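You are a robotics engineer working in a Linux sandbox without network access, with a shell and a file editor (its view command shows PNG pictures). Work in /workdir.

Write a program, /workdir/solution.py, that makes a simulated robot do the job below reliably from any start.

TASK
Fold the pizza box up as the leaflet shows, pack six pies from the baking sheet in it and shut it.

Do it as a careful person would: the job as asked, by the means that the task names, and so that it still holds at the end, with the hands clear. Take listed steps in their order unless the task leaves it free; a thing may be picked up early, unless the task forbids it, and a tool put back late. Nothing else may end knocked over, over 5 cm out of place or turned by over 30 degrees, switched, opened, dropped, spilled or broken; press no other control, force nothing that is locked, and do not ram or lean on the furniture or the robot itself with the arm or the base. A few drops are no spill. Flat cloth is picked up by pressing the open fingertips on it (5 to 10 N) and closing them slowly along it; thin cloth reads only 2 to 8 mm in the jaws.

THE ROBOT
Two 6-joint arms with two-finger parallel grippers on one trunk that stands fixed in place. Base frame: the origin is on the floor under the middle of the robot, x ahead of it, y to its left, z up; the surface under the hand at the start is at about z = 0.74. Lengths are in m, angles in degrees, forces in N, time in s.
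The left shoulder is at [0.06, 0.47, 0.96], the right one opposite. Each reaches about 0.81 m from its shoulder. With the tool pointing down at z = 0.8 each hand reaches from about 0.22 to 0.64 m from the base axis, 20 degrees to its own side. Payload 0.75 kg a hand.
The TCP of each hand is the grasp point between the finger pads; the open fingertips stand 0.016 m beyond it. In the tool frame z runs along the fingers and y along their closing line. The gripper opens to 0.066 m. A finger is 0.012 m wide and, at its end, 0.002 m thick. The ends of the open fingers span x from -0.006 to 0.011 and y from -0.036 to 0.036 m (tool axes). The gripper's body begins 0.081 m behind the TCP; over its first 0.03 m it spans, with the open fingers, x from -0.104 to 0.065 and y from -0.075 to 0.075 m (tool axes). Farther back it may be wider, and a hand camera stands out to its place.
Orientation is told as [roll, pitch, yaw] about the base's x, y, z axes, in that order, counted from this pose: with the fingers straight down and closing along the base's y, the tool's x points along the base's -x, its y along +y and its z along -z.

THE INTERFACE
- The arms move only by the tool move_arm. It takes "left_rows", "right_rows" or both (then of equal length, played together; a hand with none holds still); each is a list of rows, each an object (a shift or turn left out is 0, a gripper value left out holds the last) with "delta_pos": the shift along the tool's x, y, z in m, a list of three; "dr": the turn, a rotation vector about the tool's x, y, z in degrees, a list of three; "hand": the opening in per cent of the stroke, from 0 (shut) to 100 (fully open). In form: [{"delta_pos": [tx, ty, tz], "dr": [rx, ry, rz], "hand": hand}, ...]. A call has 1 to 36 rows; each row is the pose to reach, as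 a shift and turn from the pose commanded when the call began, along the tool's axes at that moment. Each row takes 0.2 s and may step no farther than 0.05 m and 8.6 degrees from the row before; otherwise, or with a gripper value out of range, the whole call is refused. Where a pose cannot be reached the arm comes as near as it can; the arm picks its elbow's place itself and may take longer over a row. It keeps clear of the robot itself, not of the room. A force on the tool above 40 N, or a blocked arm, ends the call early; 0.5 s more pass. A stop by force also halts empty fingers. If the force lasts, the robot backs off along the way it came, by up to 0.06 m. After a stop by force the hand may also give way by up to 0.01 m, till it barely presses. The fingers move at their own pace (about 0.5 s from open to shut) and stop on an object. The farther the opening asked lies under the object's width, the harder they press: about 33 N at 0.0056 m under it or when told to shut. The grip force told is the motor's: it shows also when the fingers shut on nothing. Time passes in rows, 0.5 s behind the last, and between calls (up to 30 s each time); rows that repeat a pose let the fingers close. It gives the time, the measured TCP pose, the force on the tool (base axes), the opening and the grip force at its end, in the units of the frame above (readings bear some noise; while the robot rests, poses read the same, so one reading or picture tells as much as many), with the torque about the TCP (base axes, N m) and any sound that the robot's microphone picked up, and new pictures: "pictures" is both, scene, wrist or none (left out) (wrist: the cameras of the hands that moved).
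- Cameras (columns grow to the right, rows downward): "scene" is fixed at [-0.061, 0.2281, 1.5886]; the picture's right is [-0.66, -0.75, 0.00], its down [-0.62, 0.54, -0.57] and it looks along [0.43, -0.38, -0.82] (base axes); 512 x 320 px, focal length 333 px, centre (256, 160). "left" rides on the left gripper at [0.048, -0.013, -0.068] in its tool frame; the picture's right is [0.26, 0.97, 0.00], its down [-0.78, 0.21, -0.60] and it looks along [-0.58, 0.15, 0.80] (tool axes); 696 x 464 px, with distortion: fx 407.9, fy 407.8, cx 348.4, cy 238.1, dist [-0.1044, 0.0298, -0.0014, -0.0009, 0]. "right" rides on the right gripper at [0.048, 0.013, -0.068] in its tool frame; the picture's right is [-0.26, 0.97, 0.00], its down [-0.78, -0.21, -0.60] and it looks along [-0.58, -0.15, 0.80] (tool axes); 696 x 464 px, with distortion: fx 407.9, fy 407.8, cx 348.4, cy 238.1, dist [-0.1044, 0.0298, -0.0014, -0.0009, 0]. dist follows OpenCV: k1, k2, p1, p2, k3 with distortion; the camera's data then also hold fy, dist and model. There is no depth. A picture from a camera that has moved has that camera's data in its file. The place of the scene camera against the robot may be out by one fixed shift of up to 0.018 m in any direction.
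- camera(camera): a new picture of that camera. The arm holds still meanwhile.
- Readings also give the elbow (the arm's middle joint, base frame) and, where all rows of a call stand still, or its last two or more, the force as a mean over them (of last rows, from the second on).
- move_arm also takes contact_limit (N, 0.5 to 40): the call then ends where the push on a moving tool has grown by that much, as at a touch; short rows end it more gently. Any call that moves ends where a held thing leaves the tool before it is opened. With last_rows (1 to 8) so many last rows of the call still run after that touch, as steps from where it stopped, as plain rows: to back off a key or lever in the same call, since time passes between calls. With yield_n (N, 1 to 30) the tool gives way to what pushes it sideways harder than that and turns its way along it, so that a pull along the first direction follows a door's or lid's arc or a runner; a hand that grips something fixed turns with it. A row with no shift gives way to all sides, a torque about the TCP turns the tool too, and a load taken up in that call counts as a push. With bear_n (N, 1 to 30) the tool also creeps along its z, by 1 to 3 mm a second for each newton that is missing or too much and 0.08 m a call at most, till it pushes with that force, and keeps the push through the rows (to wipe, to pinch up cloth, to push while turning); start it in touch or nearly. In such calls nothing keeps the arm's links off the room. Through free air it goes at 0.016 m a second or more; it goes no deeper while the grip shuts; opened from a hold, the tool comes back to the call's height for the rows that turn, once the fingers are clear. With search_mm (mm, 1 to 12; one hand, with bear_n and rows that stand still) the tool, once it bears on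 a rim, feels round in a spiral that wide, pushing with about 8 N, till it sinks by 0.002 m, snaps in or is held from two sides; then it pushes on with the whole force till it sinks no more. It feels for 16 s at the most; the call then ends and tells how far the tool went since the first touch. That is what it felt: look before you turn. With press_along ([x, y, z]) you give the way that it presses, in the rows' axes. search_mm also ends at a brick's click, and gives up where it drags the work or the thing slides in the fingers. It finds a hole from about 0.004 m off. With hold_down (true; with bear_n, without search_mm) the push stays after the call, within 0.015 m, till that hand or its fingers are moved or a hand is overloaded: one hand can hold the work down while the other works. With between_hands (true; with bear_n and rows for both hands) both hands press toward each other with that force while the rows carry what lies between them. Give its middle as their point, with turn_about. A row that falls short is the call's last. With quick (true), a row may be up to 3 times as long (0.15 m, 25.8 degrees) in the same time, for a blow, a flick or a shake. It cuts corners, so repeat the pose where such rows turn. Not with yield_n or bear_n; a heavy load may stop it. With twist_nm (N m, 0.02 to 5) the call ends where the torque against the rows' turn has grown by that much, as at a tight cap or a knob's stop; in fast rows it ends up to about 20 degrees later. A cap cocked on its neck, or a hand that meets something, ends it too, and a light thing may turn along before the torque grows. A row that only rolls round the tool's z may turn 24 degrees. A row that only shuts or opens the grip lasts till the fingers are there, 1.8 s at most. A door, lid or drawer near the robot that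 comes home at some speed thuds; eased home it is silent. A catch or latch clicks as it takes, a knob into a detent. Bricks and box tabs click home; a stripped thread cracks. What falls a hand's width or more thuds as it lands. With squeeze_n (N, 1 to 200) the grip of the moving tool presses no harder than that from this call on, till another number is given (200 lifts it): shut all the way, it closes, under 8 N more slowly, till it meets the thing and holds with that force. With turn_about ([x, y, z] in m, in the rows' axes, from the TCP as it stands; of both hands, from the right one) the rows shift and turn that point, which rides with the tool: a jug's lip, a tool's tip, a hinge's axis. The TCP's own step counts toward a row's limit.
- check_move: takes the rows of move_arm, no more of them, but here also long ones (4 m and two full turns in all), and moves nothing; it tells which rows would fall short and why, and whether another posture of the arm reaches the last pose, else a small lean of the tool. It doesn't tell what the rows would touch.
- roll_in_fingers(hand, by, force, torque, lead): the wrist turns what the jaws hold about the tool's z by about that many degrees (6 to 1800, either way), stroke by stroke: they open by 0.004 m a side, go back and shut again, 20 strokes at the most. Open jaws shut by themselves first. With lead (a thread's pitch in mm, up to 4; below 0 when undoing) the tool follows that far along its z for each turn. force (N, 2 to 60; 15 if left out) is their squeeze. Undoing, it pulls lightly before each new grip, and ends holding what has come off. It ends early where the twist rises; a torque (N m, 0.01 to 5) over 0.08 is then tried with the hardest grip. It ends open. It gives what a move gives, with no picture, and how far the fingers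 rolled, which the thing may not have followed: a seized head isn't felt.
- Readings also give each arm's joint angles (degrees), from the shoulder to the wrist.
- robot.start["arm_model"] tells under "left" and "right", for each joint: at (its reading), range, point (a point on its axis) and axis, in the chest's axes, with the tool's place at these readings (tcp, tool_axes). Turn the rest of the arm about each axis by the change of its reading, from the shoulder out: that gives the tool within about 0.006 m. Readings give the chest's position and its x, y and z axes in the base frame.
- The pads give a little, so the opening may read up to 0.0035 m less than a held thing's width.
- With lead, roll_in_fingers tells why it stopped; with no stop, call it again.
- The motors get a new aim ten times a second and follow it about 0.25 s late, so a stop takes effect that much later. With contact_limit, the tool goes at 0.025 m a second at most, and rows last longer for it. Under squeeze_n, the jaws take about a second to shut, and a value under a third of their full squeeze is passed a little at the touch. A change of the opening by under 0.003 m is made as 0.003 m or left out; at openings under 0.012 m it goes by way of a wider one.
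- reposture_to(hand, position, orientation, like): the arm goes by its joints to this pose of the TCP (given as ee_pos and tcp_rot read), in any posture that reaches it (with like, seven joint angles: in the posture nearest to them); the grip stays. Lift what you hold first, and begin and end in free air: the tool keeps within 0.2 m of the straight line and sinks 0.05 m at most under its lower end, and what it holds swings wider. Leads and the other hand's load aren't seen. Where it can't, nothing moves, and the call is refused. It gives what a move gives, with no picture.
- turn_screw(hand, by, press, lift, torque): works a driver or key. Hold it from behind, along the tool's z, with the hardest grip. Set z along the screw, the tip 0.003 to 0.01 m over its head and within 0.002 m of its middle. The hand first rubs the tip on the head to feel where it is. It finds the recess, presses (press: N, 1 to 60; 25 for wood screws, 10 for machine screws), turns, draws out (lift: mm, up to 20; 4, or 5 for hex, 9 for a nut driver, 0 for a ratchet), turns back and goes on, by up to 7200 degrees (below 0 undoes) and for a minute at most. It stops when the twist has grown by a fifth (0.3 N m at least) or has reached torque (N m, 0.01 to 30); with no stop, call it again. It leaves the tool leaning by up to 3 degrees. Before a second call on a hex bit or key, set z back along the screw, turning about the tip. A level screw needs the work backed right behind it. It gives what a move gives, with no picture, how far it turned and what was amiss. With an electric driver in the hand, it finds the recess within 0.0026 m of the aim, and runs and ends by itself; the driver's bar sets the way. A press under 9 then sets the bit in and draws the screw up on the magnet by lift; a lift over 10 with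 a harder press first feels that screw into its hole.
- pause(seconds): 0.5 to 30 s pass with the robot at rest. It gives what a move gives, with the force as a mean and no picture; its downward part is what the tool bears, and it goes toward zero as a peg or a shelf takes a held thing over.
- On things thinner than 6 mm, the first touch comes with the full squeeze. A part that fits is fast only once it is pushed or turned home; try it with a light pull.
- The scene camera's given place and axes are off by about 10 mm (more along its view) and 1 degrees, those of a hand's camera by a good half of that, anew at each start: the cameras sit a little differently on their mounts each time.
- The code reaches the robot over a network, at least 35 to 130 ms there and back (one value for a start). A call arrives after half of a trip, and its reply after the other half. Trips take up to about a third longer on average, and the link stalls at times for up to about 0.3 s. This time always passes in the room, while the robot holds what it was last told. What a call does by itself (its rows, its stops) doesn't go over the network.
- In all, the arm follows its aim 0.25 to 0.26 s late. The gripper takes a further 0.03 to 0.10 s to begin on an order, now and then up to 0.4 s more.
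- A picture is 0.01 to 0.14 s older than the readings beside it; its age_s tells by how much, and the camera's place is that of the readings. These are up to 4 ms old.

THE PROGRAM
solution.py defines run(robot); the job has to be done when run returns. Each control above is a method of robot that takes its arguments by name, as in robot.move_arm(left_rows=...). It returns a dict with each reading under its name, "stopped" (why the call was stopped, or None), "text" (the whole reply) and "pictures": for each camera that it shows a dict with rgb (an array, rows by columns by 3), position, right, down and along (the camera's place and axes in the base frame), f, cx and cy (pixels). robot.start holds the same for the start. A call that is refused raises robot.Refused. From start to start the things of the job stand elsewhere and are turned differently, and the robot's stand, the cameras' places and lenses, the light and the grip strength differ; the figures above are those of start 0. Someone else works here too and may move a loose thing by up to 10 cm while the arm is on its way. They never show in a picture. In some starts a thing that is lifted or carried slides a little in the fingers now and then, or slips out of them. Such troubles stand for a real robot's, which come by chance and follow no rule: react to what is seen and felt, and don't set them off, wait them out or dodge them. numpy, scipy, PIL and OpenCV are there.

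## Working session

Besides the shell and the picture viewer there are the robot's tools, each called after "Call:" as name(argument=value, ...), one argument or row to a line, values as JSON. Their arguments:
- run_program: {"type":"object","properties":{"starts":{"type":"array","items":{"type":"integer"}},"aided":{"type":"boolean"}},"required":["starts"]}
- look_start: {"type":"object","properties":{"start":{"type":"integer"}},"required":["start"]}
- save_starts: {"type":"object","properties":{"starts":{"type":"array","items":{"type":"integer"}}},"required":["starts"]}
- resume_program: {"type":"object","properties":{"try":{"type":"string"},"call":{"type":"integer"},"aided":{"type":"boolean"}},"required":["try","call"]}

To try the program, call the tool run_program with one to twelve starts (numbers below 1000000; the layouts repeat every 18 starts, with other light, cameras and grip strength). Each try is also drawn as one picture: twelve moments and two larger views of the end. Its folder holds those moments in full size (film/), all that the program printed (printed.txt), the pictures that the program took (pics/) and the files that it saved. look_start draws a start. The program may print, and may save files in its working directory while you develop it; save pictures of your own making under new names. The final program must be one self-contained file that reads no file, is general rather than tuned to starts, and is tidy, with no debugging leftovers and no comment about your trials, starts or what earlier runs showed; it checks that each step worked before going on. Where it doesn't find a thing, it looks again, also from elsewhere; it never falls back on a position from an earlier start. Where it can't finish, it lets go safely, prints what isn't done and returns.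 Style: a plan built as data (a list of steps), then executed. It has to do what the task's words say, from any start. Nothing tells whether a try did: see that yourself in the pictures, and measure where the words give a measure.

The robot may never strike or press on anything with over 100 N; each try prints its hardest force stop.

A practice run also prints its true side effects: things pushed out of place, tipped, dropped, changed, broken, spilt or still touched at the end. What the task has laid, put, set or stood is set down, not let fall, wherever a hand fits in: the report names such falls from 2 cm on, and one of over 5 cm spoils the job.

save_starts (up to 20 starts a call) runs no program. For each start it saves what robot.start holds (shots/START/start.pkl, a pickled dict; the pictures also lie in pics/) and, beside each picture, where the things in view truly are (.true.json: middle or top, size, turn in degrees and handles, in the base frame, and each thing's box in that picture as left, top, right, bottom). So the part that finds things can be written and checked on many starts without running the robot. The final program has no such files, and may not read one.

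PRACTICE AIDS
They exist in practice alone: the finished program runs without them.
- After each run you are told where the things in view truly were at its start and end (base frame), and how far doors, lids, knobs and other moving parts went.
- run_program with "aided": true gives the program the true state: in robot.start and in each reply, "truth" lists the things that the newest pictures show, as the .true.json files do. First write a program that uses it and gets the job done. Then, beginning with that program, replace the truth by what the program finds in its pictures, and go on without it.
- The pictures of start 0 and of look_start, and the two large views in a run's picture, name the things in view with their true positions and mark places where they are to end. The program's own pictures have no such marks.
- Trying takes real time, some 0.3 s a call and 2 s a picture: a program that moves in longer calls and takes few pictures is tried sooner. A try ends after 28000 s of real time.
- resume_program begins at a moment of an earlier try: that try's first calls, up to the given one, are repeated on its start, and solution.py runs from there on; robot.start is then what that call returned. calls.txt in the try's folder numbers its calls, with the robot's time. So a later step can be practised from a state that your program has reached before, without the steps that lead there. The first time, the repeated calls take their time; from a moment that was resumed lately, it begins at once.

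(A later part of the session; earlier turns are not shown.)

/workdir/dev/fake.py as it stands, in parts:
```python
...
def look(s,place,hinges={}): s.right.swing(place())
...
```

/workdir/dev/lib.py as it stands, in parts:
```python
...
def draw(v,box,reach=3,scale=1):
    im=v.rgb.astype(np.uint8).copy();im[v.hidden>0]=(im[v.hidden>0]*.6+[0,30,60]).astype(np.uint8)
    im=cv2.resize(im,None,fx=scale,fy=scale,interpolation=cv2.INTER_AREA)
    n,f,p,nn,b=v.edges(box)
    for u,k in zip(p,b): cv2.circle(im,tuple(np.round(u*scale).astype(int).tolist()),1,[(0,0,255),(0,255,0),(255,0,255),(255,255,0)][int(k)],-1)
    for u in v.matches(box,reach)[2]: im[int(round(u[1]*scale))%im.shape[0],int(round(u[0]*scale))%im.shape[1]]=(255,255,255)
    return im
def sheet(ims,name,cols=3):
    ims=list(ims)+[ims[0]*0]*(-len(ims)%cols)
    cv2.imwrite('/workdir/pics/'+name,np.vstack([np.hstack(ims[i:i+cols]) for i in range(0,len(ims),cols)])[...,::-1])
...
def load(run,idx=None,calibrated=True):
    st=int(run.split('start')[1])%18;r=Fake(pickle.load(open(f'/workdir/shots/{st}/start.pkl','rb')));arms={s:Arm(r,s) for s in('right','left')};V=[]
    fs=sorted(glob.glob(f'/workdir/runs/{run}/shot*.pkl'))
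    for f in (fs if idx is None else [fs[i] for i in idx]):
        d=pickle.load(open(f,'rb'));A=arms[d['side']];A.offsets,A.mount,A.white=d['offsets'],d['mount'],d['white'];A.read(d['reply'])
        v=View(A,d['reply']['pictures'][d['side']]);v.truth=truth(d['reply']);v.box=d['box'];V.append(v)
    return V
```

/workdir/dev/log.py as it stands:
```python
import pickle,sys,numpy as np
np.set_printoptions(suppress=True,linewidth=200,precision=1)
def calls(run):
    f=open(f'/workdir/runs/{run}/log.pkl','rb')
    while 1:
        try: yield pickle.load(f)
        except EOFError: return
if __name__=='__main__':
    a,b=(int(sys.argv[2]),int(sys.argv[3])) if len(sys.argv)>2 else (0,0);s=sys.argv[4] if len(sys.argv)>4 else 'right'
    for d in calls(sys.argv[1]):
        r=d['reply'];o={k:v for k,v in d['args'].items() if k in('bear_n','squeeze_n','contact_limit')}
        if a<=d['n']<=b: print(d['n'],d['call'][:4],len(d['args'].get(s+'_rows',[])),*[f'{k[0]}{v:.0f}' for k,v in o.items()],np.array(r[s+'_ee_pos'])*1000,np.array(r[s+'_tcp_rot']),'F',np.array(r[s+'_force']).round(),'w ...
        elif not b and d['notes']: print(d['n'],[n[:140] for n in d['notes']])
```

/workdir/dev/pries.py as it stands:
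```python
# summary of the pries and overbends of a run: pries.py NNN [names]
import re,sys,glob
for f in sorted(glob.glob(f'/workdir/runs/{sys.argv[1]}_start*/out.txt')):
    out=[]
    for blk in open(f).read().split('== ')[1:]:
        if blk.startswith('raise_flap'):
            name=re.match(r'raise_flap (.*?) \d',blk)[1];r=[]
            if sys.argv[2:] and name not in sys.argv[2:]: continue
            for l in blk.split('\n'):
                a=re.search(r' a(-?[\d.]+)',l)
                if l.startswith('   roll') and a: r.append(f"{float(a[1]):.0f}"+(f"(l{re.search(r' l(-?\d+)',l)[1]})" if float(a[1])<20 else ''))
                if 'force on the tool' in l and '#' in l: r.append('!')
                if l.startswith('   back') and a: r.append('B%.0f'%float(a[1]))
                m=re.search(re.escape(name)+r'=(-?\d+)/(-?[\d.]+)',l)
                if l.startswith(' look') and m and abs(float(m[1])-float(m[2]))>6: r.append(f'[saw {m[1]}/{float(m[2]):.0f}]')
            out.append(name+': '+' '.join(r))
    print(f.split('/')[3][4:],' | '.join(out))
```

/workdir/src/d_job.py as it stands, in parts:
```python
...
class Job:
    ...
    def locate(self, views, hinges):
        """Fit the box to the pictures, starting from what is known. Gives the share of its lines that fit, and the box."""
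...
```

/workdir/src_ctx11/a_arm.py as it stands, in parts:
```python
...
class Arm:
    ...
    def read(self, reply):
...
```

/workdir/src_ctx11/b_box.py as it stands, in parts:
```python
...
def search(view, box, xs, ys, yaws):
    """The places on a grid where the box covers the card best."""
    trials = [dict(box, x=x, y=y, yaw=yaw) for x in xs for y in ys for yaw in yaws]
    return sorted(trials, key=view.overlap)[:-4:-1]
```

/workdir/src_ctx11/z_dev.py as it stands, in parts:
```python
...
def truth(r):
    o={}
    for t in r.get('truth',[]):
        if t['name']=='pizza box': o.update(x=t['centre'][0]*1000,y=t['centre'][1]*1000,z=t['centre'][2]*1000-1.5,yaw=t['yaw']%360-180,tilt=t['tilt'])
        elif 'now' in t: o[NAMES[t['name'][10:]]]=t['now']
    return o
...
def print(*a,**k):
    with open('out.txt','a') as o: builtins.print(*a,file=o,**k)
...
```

```bash
cd /workdir; for s in 3 13 14; do grep -h "== " runs/076_start$s/out.txt | cut -c4- | sed 's/ [0-9]*:[0-9]*$//' | tr '\n' ';'; echo; done; python3 - <<'E'
import pickle,glob,numpy as np
for s,ns in ((3,(266,267,268,278,279,287,295,300,301,309,344,378,379,381,382,383)),(13,(326,329,339,413,414,416)),(14,(238,239,330,331))):
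    f=open(f'runs/076_start{s}/log.pkl','rb')
    while 1:
        try: e=pickle.load(f)
        except EOFError: break
        if e['n'] in ns:
            r=e['reply'];b=[t for t in r.get('truth',[]) if t['name']=='pizza box']
            print(s,e['n'],e['call'],np.round(np.array(r['right_ee_pos'])*1000),np.round(r['right_tcp_rot']),[ (np.round(np.array(t['centre'][:2])*1000),t['yaw']) for t in b])
E
```

```text
survey @ 0;reach_far_side @ 29;raise_flap far side 87 153 @ 29;free_near_side @ 148;raise_flap near side 87 153 @ 158;move_box 410 -320 3 @ 273;fold_ear far back ear in @ 291;fold_ear near back ear in @ 321;fold_ear far front ear in @ 339;fold_ear near front ear in @ 359;move_box 410 -320 3 @ 378;raise_flap top 65 120 @ 388;raise_flap front 50 @ 456;roll_over @ 509;lock_front @ 570;move_box 410 -270 3 @ 584;raise_flap far wing 91 168 @ 594;raise_flap near wing 51 @ 730;end @ 978;
survey @ 0;reach_far_side @ 29;raise_flap far side 87 153 @ 29;free_near_side @ 147;raise_flap near side 87 153 @ 157;move_box 410 -320 3 @ 325;fold_ear far back ear in @ 335;fold_ear near back ear in @ 353;fold_ear far front ear in @ 371;fold_ear near front ear in @ 392;move_box 410 -320 3 @ 410;raise_flap top 65 120 @ 420;raise_flap front 50 @ 536;roll_over @ 589;lock_front @ 635;move_box 410 -270 3 @ 644;raise_flap far wing 91 168 @ 654;raise_flap near wing 51 @ 751;raise_flap flap 97 173 @ 880;end @ 898;
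survey @ 0;reach_far_side @ 29;raise_flap far side 87 153 @ 29;free_near_side @ 131;raise_flap near side 87 153 @ 141;move_box 410 -320 3 @ 238;fold_ear far back ear in @ 248;fold_ear near back ear in @ 266;fold_ear far front ear in @ 285;fold_ear near front ear in @ 307;move_box 410 -320 3 @ 325;raise_flap top 65 120 @ 335;raise_flap front 50 @ 427;roll_over @ 481;lock_front @ 528;move_box 410 -270 3 @ 537;raise_flap far wing 91 168 @ 547;raise_flap near wing 51 @ 661;raise_flap flap 97 173 @ 738;fold_ear far back ear square @ 807;fold_ear near back ear square @ 826;move_box 400 -235 0 @ 845;hold_box @ 855;lift_lid @ 862;free_box @ 889;pack @ 893;hold_box @ 1088;swing_lid @ 1095;free_box @ 1117;lower_lid @ 1121;press_lid @ 1127;park @ 1137;end @ 1139;
3 266 reposture_to [ 284. -229.  874.] [ 2.  1. 80.] [(array([ 414., -321.]), 172.0)]
3 267 move_arm [ 283. -230.  874.] [ 2.  1. 80.] [(array([ 414., -321.]), 172.0)]
3 268 reposture_to [ 338. -389. 1095.] [ 2. 20. 90.] [(array([ 414., -321.]), 172.0)]
3 278 move_arm [ 516. -372.  786.] [ 7. -1. 80.] [(array([ 416., -321.]), 172.0)]
3 279 move_arm [ 519. -358.  786.] [ 7. -1. 89.] [(array([ 414., -319.]), 179.0)]
3 287 move_arm [ 512. -353.  783.] [ 1. -1. 90.] [(array([ 410., -317.]), -180.0)]
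3 295 move_arm [ 524. -423.  766.] [-3.  0. 46.] [(array([ 410., -317.]), -180.0)]
3 300 move_arm [ 526. -425.  764.] [-3. -1. 45.] [(array([ 410., -317.]), -180.0)]
3 301 move_arm [ 526. -425.  761.] [-4. -1. 45.] [(array([ 410., -317.]), -180.0)]
3 309 move_arm [ 501. -414.  759.] [ -4.   0. -43.] [(array([ 427., -304.]), 172.0)]
3 344 move_arm [ 548. -214.  763.] [  4.   1. -57.] [(array([ 422., -301.]), 172.0)]
3 378 move_arm [ 427. -329.  910.] [ 3. -0. 86.] [(array([ 427., -314.]), 178.0)]
3 379 reposture_to [ 548. -376.  875.] [ 2. -1. 86.] [(array([ 427., -314.]), 178.0)]
3 381 reposture_to [ 568. -358.  865.] [19. -0. 87.] [(array([ 427., -314.]), 178.0)]
3 382 move_arm [ 543. -350.  789.] [18. -0. 87.] [(array([ 427., -314.]), 178.0)]
3 383 move_arm [ 542. -350.  788.] [18. -0. 87.] [(array([ 427., -314.]), 178.0)]
13 326 reposture_to [ 543. -395.  873.] [-0.  2. 81.] [(array([ 429., -319.]), 172.0)]
13 329 move_arm [ 534. -368.  786.] [ 2.  1. 84.] [(array([ 429., -319.]), 172.0)]
13 339 move_arm [ 527. -423.  763.] [-5.  0. 47.] [(array([ 415., -320.]), 180.0)]
13 413 reposture_to [ 549. -344.  858.] [21.  3. 92.] [(array([ 399., -316.]), -176.0)]
13 414 move_arm [ 518. -340.  782.] [20.  2. 94.] [(array([ 399., -316.]), -176.0)]
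13 416 move_arm [ 527. -340.  779.] [20.  2. 94.] [(array([ 408., -317.]), -176.0)]
14 238 move_arm [ 281. -239.  874.] [ 2.  2. 81.] [(array([ 401., -320.]), 173.0)]
14 239 reposture_to [ 517. -392.  875.] [ 1.  0. 81.] [(array([ 401., -320.]), 173.0)]
14 330 move_arm [ 506. -344.  779.] [25.  1. 94.] [(array([ 386., -319.]), -175.0)]
14 331 move_arm [ 528. -350.  778.] [25.  1. 91.] [(array([ 408., -319.]), -177.0)]
```

```bash
cd /workdir; python3 - <<'E'
import pickle,numpy as np,cv2
tiles=[]
for s in range(18):
    st=pickle.load(open(f'shots/{s}/start.pkl','rb'));p=st['pictures']['scene']
    xs,ys=np.meshgrid(np.arange(.9,.05,-.004),np.arange(.4,-1.15,-.004),indexing='ij')
    P=np.stack([xs,ys,xs*0+.74],-1)-np.array(p['position'])
    z=P@np.array(p['along']);u=P@np.array(p['right'])/z*p['f']+p['cx'];v=P@np.array(p['down'])/z*p['f']+p['cy']
    im=cv2.remap(p['rgb'],u.astype('f'),v.astype('f'),cv2.INTER_LINEAR)
    for y in(-.6,-.7,-.8): c=int((.4-y)/.004);im[::6,c]=(255,0,0)
    for x in(.3,.53): r=int((.9-x)/.004);im[r,::6]=(0,0,255)
    cv2.putText(im,str(s),(5,20),0,.7,(255,255,0),2);tiles.append(im)
cv2.imwrite('/tmp/t.png',np.vstack([np.hstack(tiles[i*3:i*3+3]) for i in range(6)])[...,::-1])
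E
```

```text
(no output)
```

View /tmp/t.png

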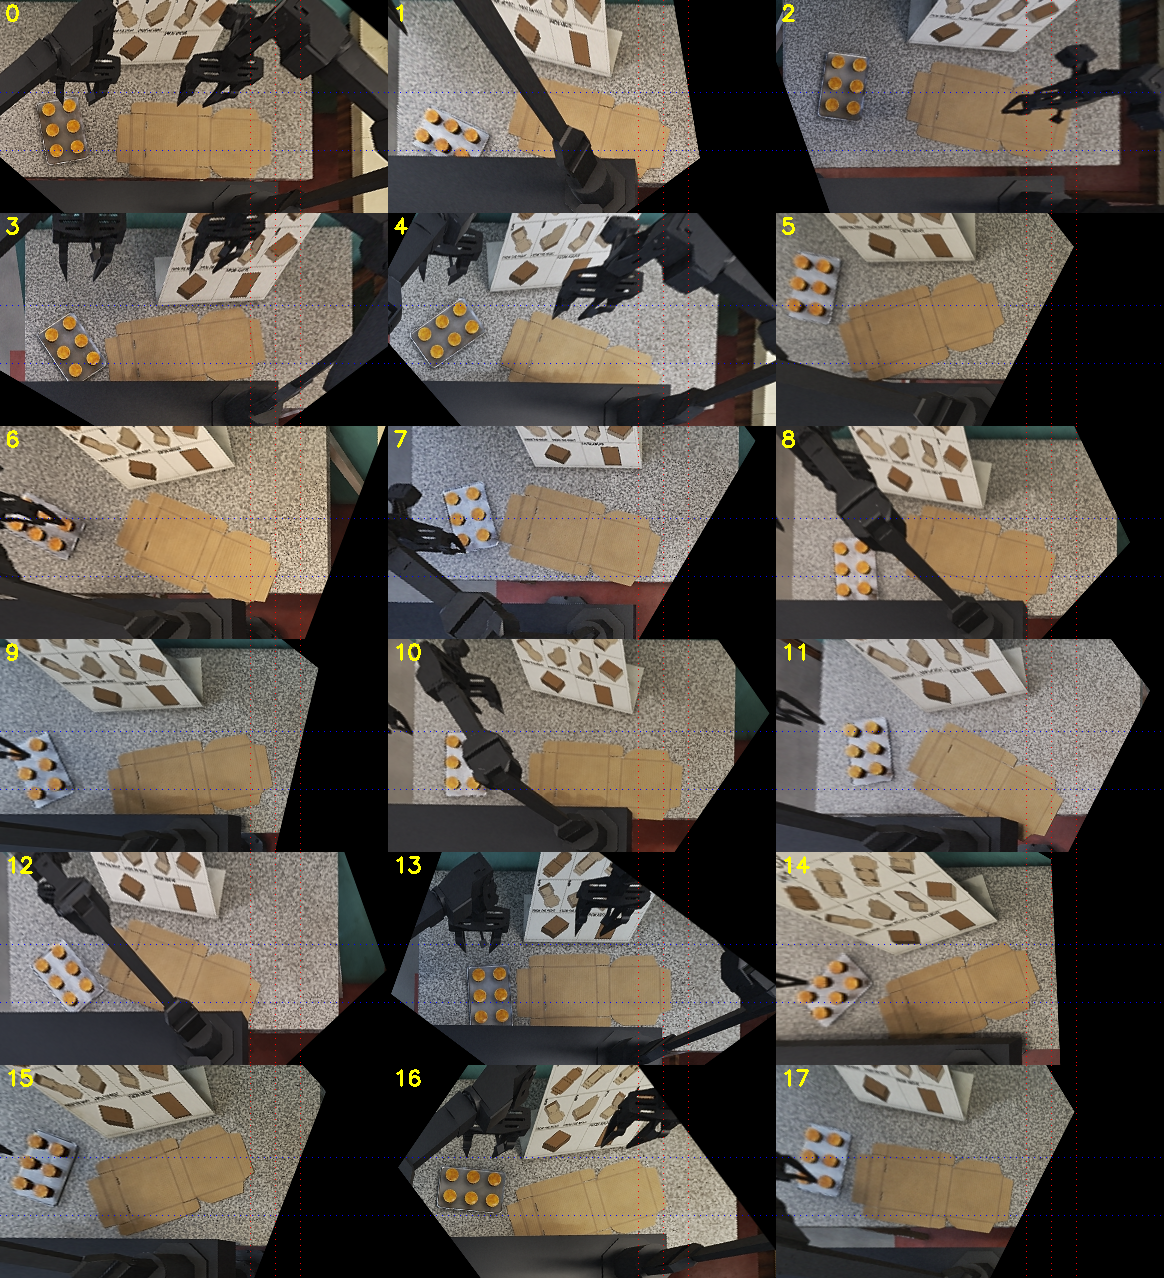

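```bash
cd /workdir; cat dev/lib.py; cat > /tmp/a.py <<'E'
import sys;sys.path.insert(0,'/workdir/dev')
from lib import *
import re
for s in (3,4,6,9,11,13,14,17):
    txt=open(f'/workdir/runs/076_start{s}/out.txt').read()
    idx=[]
    for blk in txt.split('== ')[1:]:
        if blk.startswith('fold_ear') and ' in @' in blk[:40]:
            idx.append(int(re.search(r'look(\d+)',blk)[1]))
    out=[]
    for i in idx:
        v=load(f'076_start{s}',[i])[0]
        job=Job.__new__(Job);job.box=dict(v.box);job.table=v.box['z']
        sh,b=job.locate([v],{'far side':8,'near side':8})
        out.append(f"{b['far side']:.0f}/{v.truth.get('far side')} {b['near side']:.0f}/{v.truth.get('near side')} sh{sh:.2f}")
    print(s,' | '.join(out))
E
python3 /tmp/a.py
```

```text
import pickle,sys,glob,time,json
for f in sorted(glob.glob('/workdir/src/[a-y]_*.py')): exec(compile(open(f).read(),f,'exec'))
np.set_printoptions(suppress=True,linewidth=200,precision=1)
class Fake:
    def __init__(s,start): s.start=start
def draw(v,box,reach=3,scale=1):
    im=v.rgb.astype(np.uint8).copy();im[v.hidden>0]=(im[v.hidden>0]*.6+[0,30,60]).astype(np.uint8)
    im=cv2.resize(im,None,fx=scale,fy=scale,interpolation=cv2.INTER_AREA)
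    n,f,p,nn,b=v.edges(box)
    for u,k in zip(p,b): cv2.circle(im,tuple(np.round(u*scale).astype(int).tolist()),1,[(0,0,255),(0,255,0),(255,0,255),(255,255,0)][int(k)],-1)
    for u in v.matches(box,reach)[2]: im[int(round(u[1]*scale))%im.shape[0],int(round(u[0]*scale))%im.shape[1]]=(255,255,255)
    return im
def sheet(ims,name,cols=3):
    ims=list(ims)+[ims[0]*0]*(-len(ims)%cols)
    cv2.imwrite('/workdir/pics/'+name,np.vstack([np.hstack(ims[i:i+cols]) for i in range(0,len(ims),cols)])[...,::-1])
BP=np.load('/workdir/dev/boxposes.npy')*[1000,1000,1]
exec(open('/workdir/src/z_dev.py').read().split('SHOTS=')[0])
def load(run,idx=None,calibrated=True):
    st=int(run.split('start')[1])%18;r=Fake(pickle.load(open(f'/workdir/shots/{st}/start.pkl','rb')));arms={s:Arm(r,s) for s in('right','left')};V=[]
    fs=sorted(glob.glob(f'/workdir/runs/{run}/shot*.pkl'))
    for f in (fs if idx is None else [fs[i] for i in idx]):
        d=pickle.load(open(f,'rb'));A=arms[d['side']];A.offsets,A.mount,A.white=d['offsets'],d['mount'],d['white'];A.read(d['reply'])
        v=View(A,d['reply']['pictures'][d['side']]);v.truth=truth(d['reply']);v.box=d['box'];V.append(v)
    return V
3 86/85.9 80/84.3 sh0.89 | 68/69.1 82/84.3 sh0.94 | 68/69.2 69/68.8 sh0.67 | 68/69.2 69/68.9 sh0.65
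4 88/87.5 90/91.7 sh0.90 | 70/70.4 89/91.6 sh0.92 | 70/70.6 76/75.4 sh0.71 | 72/71.7 81/79.0 sh0.69
6 86/85.6 84/87.2 sh0.91 | 69/69.3 83/87.2 sh0.91 | 70/69.4 71/70.5 sh0.71 | 70/69.5 72/71.2 sh0.75
9 87/87.9 88/88.9 sh0.89 | 70/70.8 86/88.9 sh0.93 | 71/71.1 72/71.8 sh0.66 | 71/71.0 74/73.2 sh0.69
11 83/83.4 82/85.0 sh0.90 | 67/67.2 83/84.9 sh0.93 | 67/67.4 70/70.6 sh0.74 | 69/70.0 70/70.6 sh0.73
13 85/85.3 91/92.0 sh0.91 | 68/68.5 91/91.9 sh0.89 | 69/68.7 76/75.7 sh0.71 | 69/68.7 78/78.5 sh0.68
14 85/85.6 87/89.9 sh0.91 | 68/68.8 87/89.8 sh0.92 | 69/69.1 74/73.3 sh0.77 | 69/69.0 77/76.4 sh0.79
17 109/86.2 84/84.0 sh0.97 | 70/70.1 84/84.0 sh0.97 | 70/70.1 69/68.5 sh0.69 | 69/69.5 69/68.6 sh0.71
```

```bash
cd /workdir; python3 dev/pries.py 076 'far side' 'near side' | cut -c1-300; for s in 11 17; do echo "--- $s"; awk '/== raise_flap far side/,/== move_box 410/' runs/076_start$s/out.txt | cut -c1-130 | grep -v -e "^   r " -e "^   close" -e "^   roll" | grep -v "^ look" | head -42; done
```

```text
start1 far side: 18(l38) ! 67 ! B75 B87 [saw 96/87] | near side: 59 103 B88
start11 far side: 17(l40) 72 ! B78 B84 [saw 103/84] | near side: 12(l33) 64 81 ! B80 B85
start13 far side: 12(l35) ! 21 76 ! ! B80 ! ! B85 [saw 98/85] | near side: 8(l21) 9(l17) ! 10(l25) 56 100 B85 [saw 79/85] B92 [saw 105/92] [saw 105/92]
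start14 far side: 13(l33) 65 ! 105 ! B86 [saw 98/86] | near side: 26 93 B85 B90
start17 far side: 51 82 B83 B86 [saw 94/86] | near side: 51 79 B80 B82 [saw 76/82] B85 [saw 93/85] [saw 76/85] B85 [saw 95/85]
start3 far side: 0(l11) 12(l33) 65 ! 101 B86 [saw 93/86] | near side: 23 ! 24 78 B71 [saw 82/71] B84 [saw 92/84]
start4 far side: 12(l34) 64 [saw 42/35] B76 B87 [saw 98/87] | near side: 14(l40) ! 17(l21) 69 102 B81 B92
start6 far side: 6(l21) 57 101 B81 B86 [saw 98/86] | near side: 13(l28) 64 104 B80 [saw 90/80] B88
start9 far side: 10(l23) ! ! 16(l32) [saw 9/15] 66 ! 103 ! B88 | near side: 25 78 ! B80 B89
--- 11
== raise_flap far side 87 153 @ 29 18:28
   # 76 stopped in row 3 (right hand): the force on the tool passed its limit 
   press in -23,1.3 out 42,3.4 l2 F-0,-1,18 w65 g0 d-2,0,-1 a40.7 
   lean in -23,2.2 out -0,22.3 l42 F-5,-2,25 w30 g0 d-2,0,-1 a113.2 
   over in -20,2.4 out -9,12.7 l41 F1,-4,22 w16 g0 d-2,1,-1 a129.9 
   back in -20,1.6 out 15,6.6 l8 F-1,-3,26 w36 g0 d-3,1,-1 a77.5 
   press in -47,1.4 out 18,3.6 l2 F2,0,16 w65 g0 d-2,0,-1 a74.1 
   lean in -48,2.2 out -9,37.4 l42 F-4,-2,28 w53 g0 d-1,0,-1 a110.9 
   over in -47,2.6 out -17,28.4 l41 F-1,-5,25 w39 g0 d-1,0,-1 a125.1 
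   # 105 stopped in row 6 (right hand): the held thing left the tool; the comma
   over in -40,2.8 out -21,19.9 l42 F3,-1,17 w26 g4 d-2,0,-1 a138.7 
   # 108 stopped in row 2 (right hand): the held thing left the tool; the comma
   over in -36,3.0 out -20,17.6 l43 F2,-2,19 w22 g7 d-2,0,-1 a141.2 
   # 111 stopped in row 2 (right hand): the held thing left the tool; the comma
   over in -32,3.4 out -18,16.5 l43 F4,-2,16 w19 g6 d-2,0,-1 a139.8 
   back in -32,1.4 out 26,10.7 l9 F-1,-2,27 w58 g0 d-6,1,-1 a83.8 
== free_near_side @ 120 18:32
== raise_flap near side 87 153 @ 120 18:32
   # 192 stopped in row 1 (right hand): the force on the tool passed its limit 
   press in -25,1.3 out 41,3.6 l2 F-2,-1,16 w66 g0 d1,-2,1 a44.8 
   lean in -23,2.0 out 1,23.7 l42 F-3,-1,20 w32 g0 d1,-2,1 a111.4 
   over in -18,2.0 out -5,13.6 l43 F-10,-3,24 w17 g0 d1,-2,1 a124.0 
   over in -17,2.3 out -8,10.4 l42 F-9,-1,17 w12 g3 d1,-2,1 a132.9 
   back in -18,1.3 out 19,6.3 l8 F-7,1,24 w38 g0 d7,-2,-0 a79.5 
   press in -51,1.2 out 15,3.6 l2 F-1,-0,20 w66 g0 d-2,-1,-0 a79.5 
   lean in -50,2.1 out -9,38.8 l42 F-2,-0,20 w55 g0 d-2,-1,-0 a110.9 
   over in -45,2.0 out -16,28.3 l42 F-9,-3,22 w39 g0 d-2,-1,-0 a124.4 
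   # 223 stopped in row 6 (right hand): the held thing left the tool; the comma
   over in -41,2.1 out -21,19.9 l43 F1,0,20 w26 g0 d-2,-1,-0 a137.6 
   over in -37,3.1 out -24,15.8 l43 F-7,-1,20 w19 g7 d-2,-1,-0 a147.1 
   back in -36,1.4 out 24,9.5 l8 F-6,2,23 w60 g0 d5,-3,-1 a85.3 
== move_box 410 -320 3 @ 239 18:37
--- 17
== raise_flap far side 87 153 @ 29 18:28
   press in -24,2.5 out 40,4.6 l2 F6,3,18 w64 g0 d-4,-3,0 a46.9 
   lean in -24,4.0 out -0,25.1 l41 F4,3,20 w32 g0 d-4,-3,0 a112.8 
   over in -23,4.1 out -9,15.9 l41 F5,5,20 w18 g0 d-4,-3,0 a130.8 
   over in -22,4.5 out -11,14.7 l41 F5,4,20 w16 g5 d-4,-3,0 a135.4 
   over in -21,4.5 out -11,14.1 l41 F7,4,20 w14 g6 d-5,-3,0 a137.8 
   back in -21,2.9 out 17,8.3 l8 F-0,-2,25 w38 g0 d-7,-4,-1 a83.4 
   press in -45,2.6 out 20,4.5 l2 F3,2,19 w65 g0 d-10,-1,-2 a83.4 
   lean in -45,3.9 out -1,42.6 l41 F1,2,22 w59 g0 d-10,-1,-2 a103.2 
   over in -44,4.0 out -10,33.0 l41 F4,5,19 w44 g0 d-10,-1,-2 a118.8 
   over in -44,4.1 out -21,24.1 l41 F5,4,20 w30 g2 d-10,-1,-2 a138.2 
   # 114 stopped in row 3 (right hand): the held thing left the tool; the comma
   over in -42,4.3 out -22,22.2 l41 F4,2,14 w27 g4 d-10,-1,-2 a141.1 
   over in -42,4.5 out -23,20.9 l41 F0,-2,20 w25 g6 d-10,-1,-2 a143.8 
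   back in -39,3.0 out 25,12.1 l8 F-4,-5,21 w65 g0 d-11,-1,-2 a86.2 
== free_near_side @ 124 18:32
== raise_flap near side 87 153 @ 124 18:32
   press in -26,2.7 out 40,4.9 l2 F-2,-1,18 w66 g0 d0,-5,0 a44.9 
   lean in -26,3.8 out -3,24.9 l42 F-6,-6,20 w32 g0 d-1,-5,0 a113.0 
   over in -23,3.6 out -11,15.1 l42 F-11,-12,20 w17 g0 d0,-4,0 a127.6 
   over in -23,3.8 out -12,13.4 l42 F-8,-8,17 w14 g3 d0,-4,0 a133.7 
   back in -23,2.9 out 14,7.6 l7 F-4,-1,22 w37 g0 d2,-3,0 a79.7 
   press in -53,2.8 out 12,5.2 l2 F1,2,17 w65 g0 d-5,-4,0 a79.7 
   lean in -52,3.6 out -13,39.2 l42 F-6,-6,21 w53 g0 d-5,-4,0 a113.3 
   # 203 right hand out of reach, approached as far as the arm can: row 2 (row 
   over in -51,3.6 out -17,34.3 l42 F6,4,18 w46 g0 d-5,-4,0 a120.8 
   # 204 right hand out of reach, approached as far as the arm can: row 2 (row 
   over in -51,3.7 out -22,29.2 l42 F-6,-4,16 w38 g0 d-5,-4,0 a129.2 
   # 205 right hand out of reach, approached as far as the arm can: row 2 (row 
   over in -49,4.0 out -25,25.3 l42 F5,4,14 w32 g3 d-5,-4,0 a135.9 
   # 206 right hand out of reach, approached as far as the arm can: row 1 (row 
   over in -46,4.0 out -24,23.8 l42 F1,3,14 w30 g4 d-5,-4,0 a137.4 
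   back in -46,2.6 out 13,10.5 l8 F-2,1,22 w60 g0 d-5,-4,0 a82.2 
   press in -53,2.8 out 13,5.0 l2 F-3,-2,19 w66 g0 d-6,-4,0 a82.2 
   lean in -51,3.5 out -13,38.9 l43 F-8,-7,20 w52 g0 d-6,-4,0 a112.9 
   # 221 right hand out of reach, approached as far as the arm can: row 3 (row 
   over in -50,3.9 out -18,32.9 l42 F-12,-10,19 w43 g0 d-6,-4,0 a122.5 
   # 222 right hand out of reach, approached as far as the arm can: row 2 (row 
   over in -50,3.6 out -23,27.5 l42 F3,2,16 w36 g0 d-6,-4,0 a131.4 
   # 223 right hand out of reach, approached as far as the arm can: row 2 (row 
   over in -48,4.2 out -25,24.2 l41 F3,4,15 w30 g3 d-6,-4,0 a137.3 
   # 224 right hand out of reach, approached as far as the arm can: row 1 (row 
```

```bash
cd /workdir; cat dev/pr.py; python3 dev/pries.py 076 top front | cut -c1-300;python3 dev/pries.py 075 top front | cut -c1-300; python3 dev/pr.py 076_start6 top 0 60 | cut -c1-150
```

```text
# per-call trace of pries: flap angle / hand lean / opening / grip / vertical and inward force
from lib import *
from log import calls
run,name=sys.argv[1:3];a,b=map(int,sys.argv[3:5]);A=Arm(Fake(pickle.load(open(f'/workdir/shots/{int(run.split("start")[1])%18}/start.pkl','rb'))),'right')
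A.offsets=pickle.load(open(sorted(glob.glob(f'/workdir/runs/{run}/state*.pkl'))[0],'rb'))['right']['offsets'];on=0
for d in calls(run):
    if not a<=d['n']<=b: continue
    o=d['args'];r=d['reply']
    if o.get('bear_n',0)>20 and o.get('squeeze_n',200)<100:
        A.read(r);t=truth(r);out=rot(Z,t.get('yaw',0))@PANELS[name].out if 'yaw' in t else out;lean=np.degrees(np.arcsin(A.pose[:3,2]@out))
        if not on: print('\n@',d['n'],end=' ')
        print(f"{t.get(name,-99):.0f}/l{lean:.0f}/w{A.width:.1f}/g{A.grip:.0f}/z{A.force[2]:.0f}/i{A.force@out:.0f}",end=' ');on=1
    else: on=0
print()
start1 
start11 top: 45 76 B81 | front: 52 99
start13 top: 0(l21) 39 64 96 B79 | front: 52 94
start14 top: 45 74 97 B82 | front: 50 97
start17 top: 44 72 B83 | front: 49 88
start3 top: 44 74 B82 | front: 50 ! 99
start4 top: 41 62 99 B82 | front: 52 102
start6 top: 28 [saw 19/11] 26 [saw 45/17] B28 [saw 75/28] | front: 51 99
start9 top: 43 71 96 B80 | front: 49 ! 40 99
start1 top: 42 68 94 B80 | front: 48 92
start11 top: 44 74 B80 | front: 51 ! 100
start13 top: 41 66 96 B80 | front: 50 94
start14 top: 44 73 94 B81 | front: 50 96
start16 top: 43 72 96 B82 | front: 48 98
start2 top: 31 [saw 20/14] 49 [saw 47/26] B61 | front: ! 10(l27) 62 ! 96
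start5 top: 41 ! 83 B78 | front: 52 [saw 31/25] 98
start7 top: 43 71 98 B68 | front: 52 98

@ 39 -0/l0/w58.7/g4/z20/i3 -0/l0/w58.5/g4/z20/i1 -0/l0/w58.5/g8/z26/i4 -0/l0/w58.3/g17/z22/i5 -0/l0/w58.1/g17/z26/i5 -0/l1/w57.9/g12/z24/i5 -0/l0/w57.
@ 60 -0/l-0/w62.9/g3/z22/i6 
```

```bash
cd /workdir; for r in 076_start6 075_start2 076_start4 076_start3; do a=$(grep "== raise_flap top" runs/$r/out.txt | sed 's/.*@ //;s/ .*//'); echo "--- $r $a"; python3 dev/pr.py $r top $a $((a+26)) ; awk '/== raise_flap top/,/== raise_flap front/' runs/$r/out.txt | cut -c1-120 | head -5; done; python3 - <<'E'
import sys;sys.path.insert(0,'/workdir/dev')
from lib import *
from log import calls
for run in('076_start6','075_start2','076_start4'):
    import re
    a=int(re.search(r'== raise_flap top.*@ (\d+)',open(f'/workdir/runs/{run}/out.txt').read())[1])
    print(run,[(round(truth(d['reply']).get('top',-9)),round(truth(d['reply']).get('lip',-9)),round(truth(d['reply']).get('front',-9))) for d in calls(run) if a+10<d['n']<a+34])
E
```

```text
--- 076_start6 373

@ 384 0/l-2/w62.7/g6/z22/i4 0/l-3/w62.7/g5/z22/i2 2/l-0/w62.7/g4/z29/i6 3/l3/w62.5/g5/z23/i7 5/l6/w62.3/g5/z25/i7 7/l9/w62.0/g6/z24/i6 9/l12/w61.8/g6/z25/i5 12/l16/w61.4/g5/z26/i5 15/l21/w60.9/g4/z24/i4 21/l28/w60.3/g5/z28/i-1 28/l35/w57.0/g4/z17/i3 31/l42/w52.1/g4/z22/i1 32/l50/w51.7/g6/z26/i-0 
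== raise_flap top 65 120 @ 373 18:44
 look43 sh0.66 ov0.97 at 407,-320,5 err[-5.2 -4.9  3.1 -0.7] top=0/0.0
   close in -12,1.7 out 50,-0.4 l-2 F2,4,22 w63 g6 d5,5,1 a0.3 
   roll in -3,3.1 out 30,42.7 l51 F-2,0,27 w51 g5 d5,5,1 a28.5 
 look44 sh0.60 ov0.96 at 408,-321,5 err[-4.1 -5.7  1.8 -0.6] top=19/11.2
--- 075_start2 374

@ 385 1/l-1/w60.5/g6/z21/i3 0/l-3/w59.7/g3/z23/i-2 2/l-1/w59.7/g6/z33/i4 3/l3/w59.3/g6/z25/i6 5/l6/w59.3/g6/z26/i6 7/l8/w59.3/g6/z26/i6 9/l12/w58.9/g5/z25/i5 11/l16/w58.5/g4/z25/i4 14/l21/w58.1/g6/z28/i2 20/l27/w57.7/g5/z25/i1 27/l34/w57.3/g4/z23/i-1 32/l41/w52.6/g4/z22/i1 34/l49/w52.6/g7/z27/i-1 
== raise_flap top 122 @ 374 16:37
 look42 sh0.57 ov0.98 at 408,-321,5 err[-4.3 -1.2  0.3 -0.4] top=0/-0.0
   close in -7,1.9 out 53,0.5 l-1 F2,3,21 w60 g6 d4,1,0 a0.6 
   roll in -2,3.0 out 33,42.7 l49 F1,0,27 w53 g6 d4,1,0 a31.0 
   free in -9,101.1 out 54,114.5 l12 F0,-0,-4 w65 g0 d4,2,0 a13.9 
--- 076_start4 374

@ 386 0/l-2/w61.2/g7/z21/i5 0/l-3/w61.2/g5/z21/i1 2/l-0/w61.2/g5/z26/i6 3/l2/w61.0/g5/z24/i6 5/l6/w60.7/g4/z25/i5 7/l9/w60.7/g4/z24/i6 9/l12/w60.5/g4/z26/i5 11/l16/w60.0/g5/z24/i5 14/l21/w59.8/g4/z25/i3 20/l27/w59.0/g4/z26/i3 27/l34/w58.3/g4/z23/i3 34/l41/w55.7/g4/z23/i3 41/l49/w55.0/g4/z27/i0 
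== raise_flap top 65 120 @ 374 18:43
 look42 sh0.65 ov0.86 at 404,-317,5 err[-5.1  0.9  3.1 -0.1] top=1/0.0
   close in -5,1.3 out 56,-0.9 l-2 F3,5,21 w61 g7 d5,-1,0 a0.3 
   roll in -3,2.1 out 33,43.7 l49 F1,2,25 w55 g4 d5,-1,0 a41.3 
 look43 sh0.65 ov0.86 at 406,-318,5 err[-3.3  0.1  0.5  0. ] top=19/20.1
--- 076_start3 388

@ 397 0/l-2/w64.6/g7/z19/i11 0/l-3/w64.6/g3/z21/i7 2/l-0/w64.0/g5/z26/i11 4/l3/w63.8/g4/z25/i12 5/l6/w63.8/g4/z22/i11 7/l9/w63.5/g5/z24/i10 9/l11/w63.2/g5/z23/i11 12/l15/w62.9/g4/z25/i10 14/l21/w62.3/g5/z24/i9 21/l26/w61.7/g4/z27/i8 28/l33/w60.8/g4/z25/i7 36/l40/w59.8/g4/z26/i6 44/l48/w58.8/g4/z28/i5 
== raise_flap top 65 120 @ 388 18:43
 look46 sh0.62 ov0.97 at 408,-320,2 err[-1.2  0.2  2.7  0.1] top=0/-0.0
   close in -9,2.6 out 56,-0.1 l-2 F9,11,19 w65 g7 d1,-1,-0 a0.3 
   roll in -8,3.3 out 32,46.8 l48 F4,6,28 w59 g4 d0,-2,-0 a44.5 
 look47 sh0.60 ov0.97 at 407,-322,2 err[-0.8  1.   0.8 -0.3] top=21/22.1
076_start6 [(0, 0, 0), (0, 0, 0), (2, 1, 0), (3, 3, 0), (5, 5, 0), (7, 6, 0), (9, 8, 0), (12, 11, 0), (15, 14, 0), (21, 14, 0), (28, 14, 0), (31, 14, 0), (32, 23, 0), (28, 27, 0), (11, 10, 0), (11, 10, 0), (11, 10, 0), (11, 10, 0), (11, 10, 0), (11, 10, 0), (11, 10, 0), (11, 10, 0), (11, 10, 0)]
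075_start2 [(1, 0, 0), (0, 0, 0), (2, 1, 0), (3, 3, 0), (5, 5, 0), (7, 6, 0), (9, 8, 0), (11, 10, 0), (14, 13, 0), (20, 14, 0), (27, 14, 0), (32, 14, 0), (34, 20, 0), (31, 23, 0), (14, 8, 0), (14, 8, 0), (14, 8, 0), (14, 8, 0), (14, 8, 0), (14, 8, 0), (14, 8, 0), (14, 8, 0), (14, 8, 0)]
076_start4 [(0, 0, 0), (0, 0, 0), (0, 0, 0), (2, 1, 0), (3, 3, 0), (5, 5, 0), (7, 6, 0), (9, 8, 0), (11, 10, 0), (14, 13, 0), (20, 14, 0), (27, 14, 0), (34, 14, 0), (41, 14, 0), (41, 14, 0), (20, -1, 0), (20, -1, 0), (20, -1, 0), (20, -1, 0), (20, -1, 0), (20, -1, 0), (20, -1, 0), (20, -1, 0)]
```

```bash
cd /workdir; awk '/== raise_flap flap/,0' runs/076_start13/out.txt | cut -c1-150; for s in 4 14; do awk '/== raise_flap flap/,/== pack/' runs/076_start$s/out.txt | grep -e look -e "==" | cut -c1-120; done; cat > /tmp/a.py <<'E'
import sys;sys.path.insert(0,'/workdir/dev')
from lib import *
import re
ims=[]
for s in (13,4):
    txt=open(f'/workdir/runs/076_start{s}/out.txt').read()
    i=int(re.search(r'== raise_flap flap.*\n look(\d+)',txt)[1])
    v=load(f'076_start{s}',[i])[0]
    ims.append(draw(v,dict(v.box),3,.8))
sheet(ims,'f.png',2)
E
python3 /tmp/a.py
```

```text
== raise_flap flap 97 173 @ 880 19:08
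 look75 sh0.36 ov0.90 at 389,-263,0 err[-44.   -2.8   0.1  -0.8] flap=20/0.2
 look77 sh0.93 ov0.90 at 432,-264,0 err[-1.2 -3.7 -1.1 -0.6] flap=0/None
 look78 sh0.48 ov0.87 at 392,-268,0 err[-40.7  -7.6   0.1  -0.8] flap=0/0.2
 look80 sh0.92 ov0.90 at 432,-264,1 err[-1.1 -3.9 -0.8 -0.5] flap=1/None
 look81 sh0.41 ov0.84 at 411,-267,0 err[-21.8  -7.2   0.1  -0.9] flap=0/0.2
 look83 sh0.92 ov0.90 at 432,-264,0 err[-1.1 -4.  -1.1 -0.6] flap=1/None
TROUBLE the box is not found
== end @ 898
== raise_flap flap 97 173 @ 824 19:05
 look67 sh0.78 ov0.92 at 401,-274,5 err[-4.1 -2.5 -0.2  0.1] flap=1/0.3
 look68 sh0.79 ov0.92 at 400,-267,5 err[-5.  -4.4  0.8 -0.2] flap=36/26.2
 look69 sh0.58 ov0.93 at 378,-265,5 err[-25.9  -6.5  -0.6  -0.3] flap=51/44.9
 look71 sh0.88 ov0.87 at 403,-260,5 err[-1.  -2.3 -1.1 -0.3] flap=55/None
 look72 sh0.79 ov0.91 at 401,-263,5 err[-3.  -4.8 -0.5 -0.4] flap=51/44.9
 look73 sh0.64 ov0.94 at 385,-252,4 err[-18.1   2.3   0.8   0.2] flap=79/88.9
 look74 sh0.65 ov0.92 at 402,-250,4 err[ 0.2  0.2 -0.2  0.1] flap=105/103.0
== fold_ear far back ear square @ 917 19:10
 look75 sh0.88 ov0.95 at 399,-250,4 err[-3.1  0.1  0.2  0.4]
 look76 sh0.89 ov0.95 at 398,-251,4 err[-4.7 -0.9  0.3  0.5] far back ear=90/92.5
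== fold_ear near back ear square @ 939 19:11
 look77 sh0.91 ov0.95 at 401,-251,4 err[-1.8 -1.1 -0.8 -0. ]
 look78 sh0.91 ov0.94 at 400,-253,4 err[-1.3 -1.7 -1.8  0.1] near back ear=92/None
== move_box 400 -235 0 @ 958 19:12
 look79 sh0.69 ov0.62 at 400,-253,4 err[-1.5 -2.2  0.1  0.4] far side=91/90.4
 look80 sh0.69 ov0.61 at 402,-243,2 err[-0.4 -1.8  0.   0. ] far side=89/90.7
== hold_box @ 968 19:12
== lift_lid @ 976 19:12
 look81 sh0.54 ov0.96 at 398,-238,3 err[-4.2 -1.3 -0.2  0.5] flap=104/102.9
== free_box @ 1003 19:14
== pack @ 1007 19:15
== raise_flap flap 97 173 @ 738 19:01
 look68 sh0.83 ov0.99 at 392,-257,-0 err[-0.9  1.4  0.1  0.6] flap=0/0.5
 look69 sh0.82 ov0.99 at 392,-254,-1 err[-1.6 -0.7 -1.2  1.3] flap=41/34.9
 look70 sh0.78 ov0.99 at 392,-253,-1 err[-0.9  0.3 -0.8  1.1] flap=64/60.8
 look71 sh0.54 ov0.99 at 388,-243,-0 err[-4.3  1.  -0.6  1.7] flap=100/99.2
== fold_ear far back ear square @ 807 19:04
 look72 sh0.91 ov0.97 at 394,-243,-1 err[ 1.8  1.2 -2.7  0.5]
 look73 sh0.93 ov0.97 at 394,-244,-2 err[ 1.7  1.8 -2.2  0.3] far back ear=90/91.6
== fold_ear near back ear square @ 826 19:05
 look74 sh0.91 ov0.96 at 395,-243,-2 err[ 2.6  3.  -0.3  0.2]
 look75 sh0.95 ov0.97 at 392,-245,-1 err[ 1.6  1.1 -2.7  0.8] near back ear=88/None
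== move_box 400 -235 0 @ 845 19:06
 look76 sh0.84 ov0.78 at 384,-241,-1 err[-5.8  5.  -0.4  0.9] far side=81/88.7
 look77 sh0.77 ov0.84 at 392,-240,1 err[-7.6  3.  -0.4  0.7] far side=78/88.7
== hold_box @ 855 19:07
== lift_lid @ 862 19:07
 look78 sh0.62 ov0.99 at 391,-237,1 err[ 2.1  3.  -0.6  0.9] flap=101/99.1
== free_box @ 889 19:09
== pack @ 893 19:09
```

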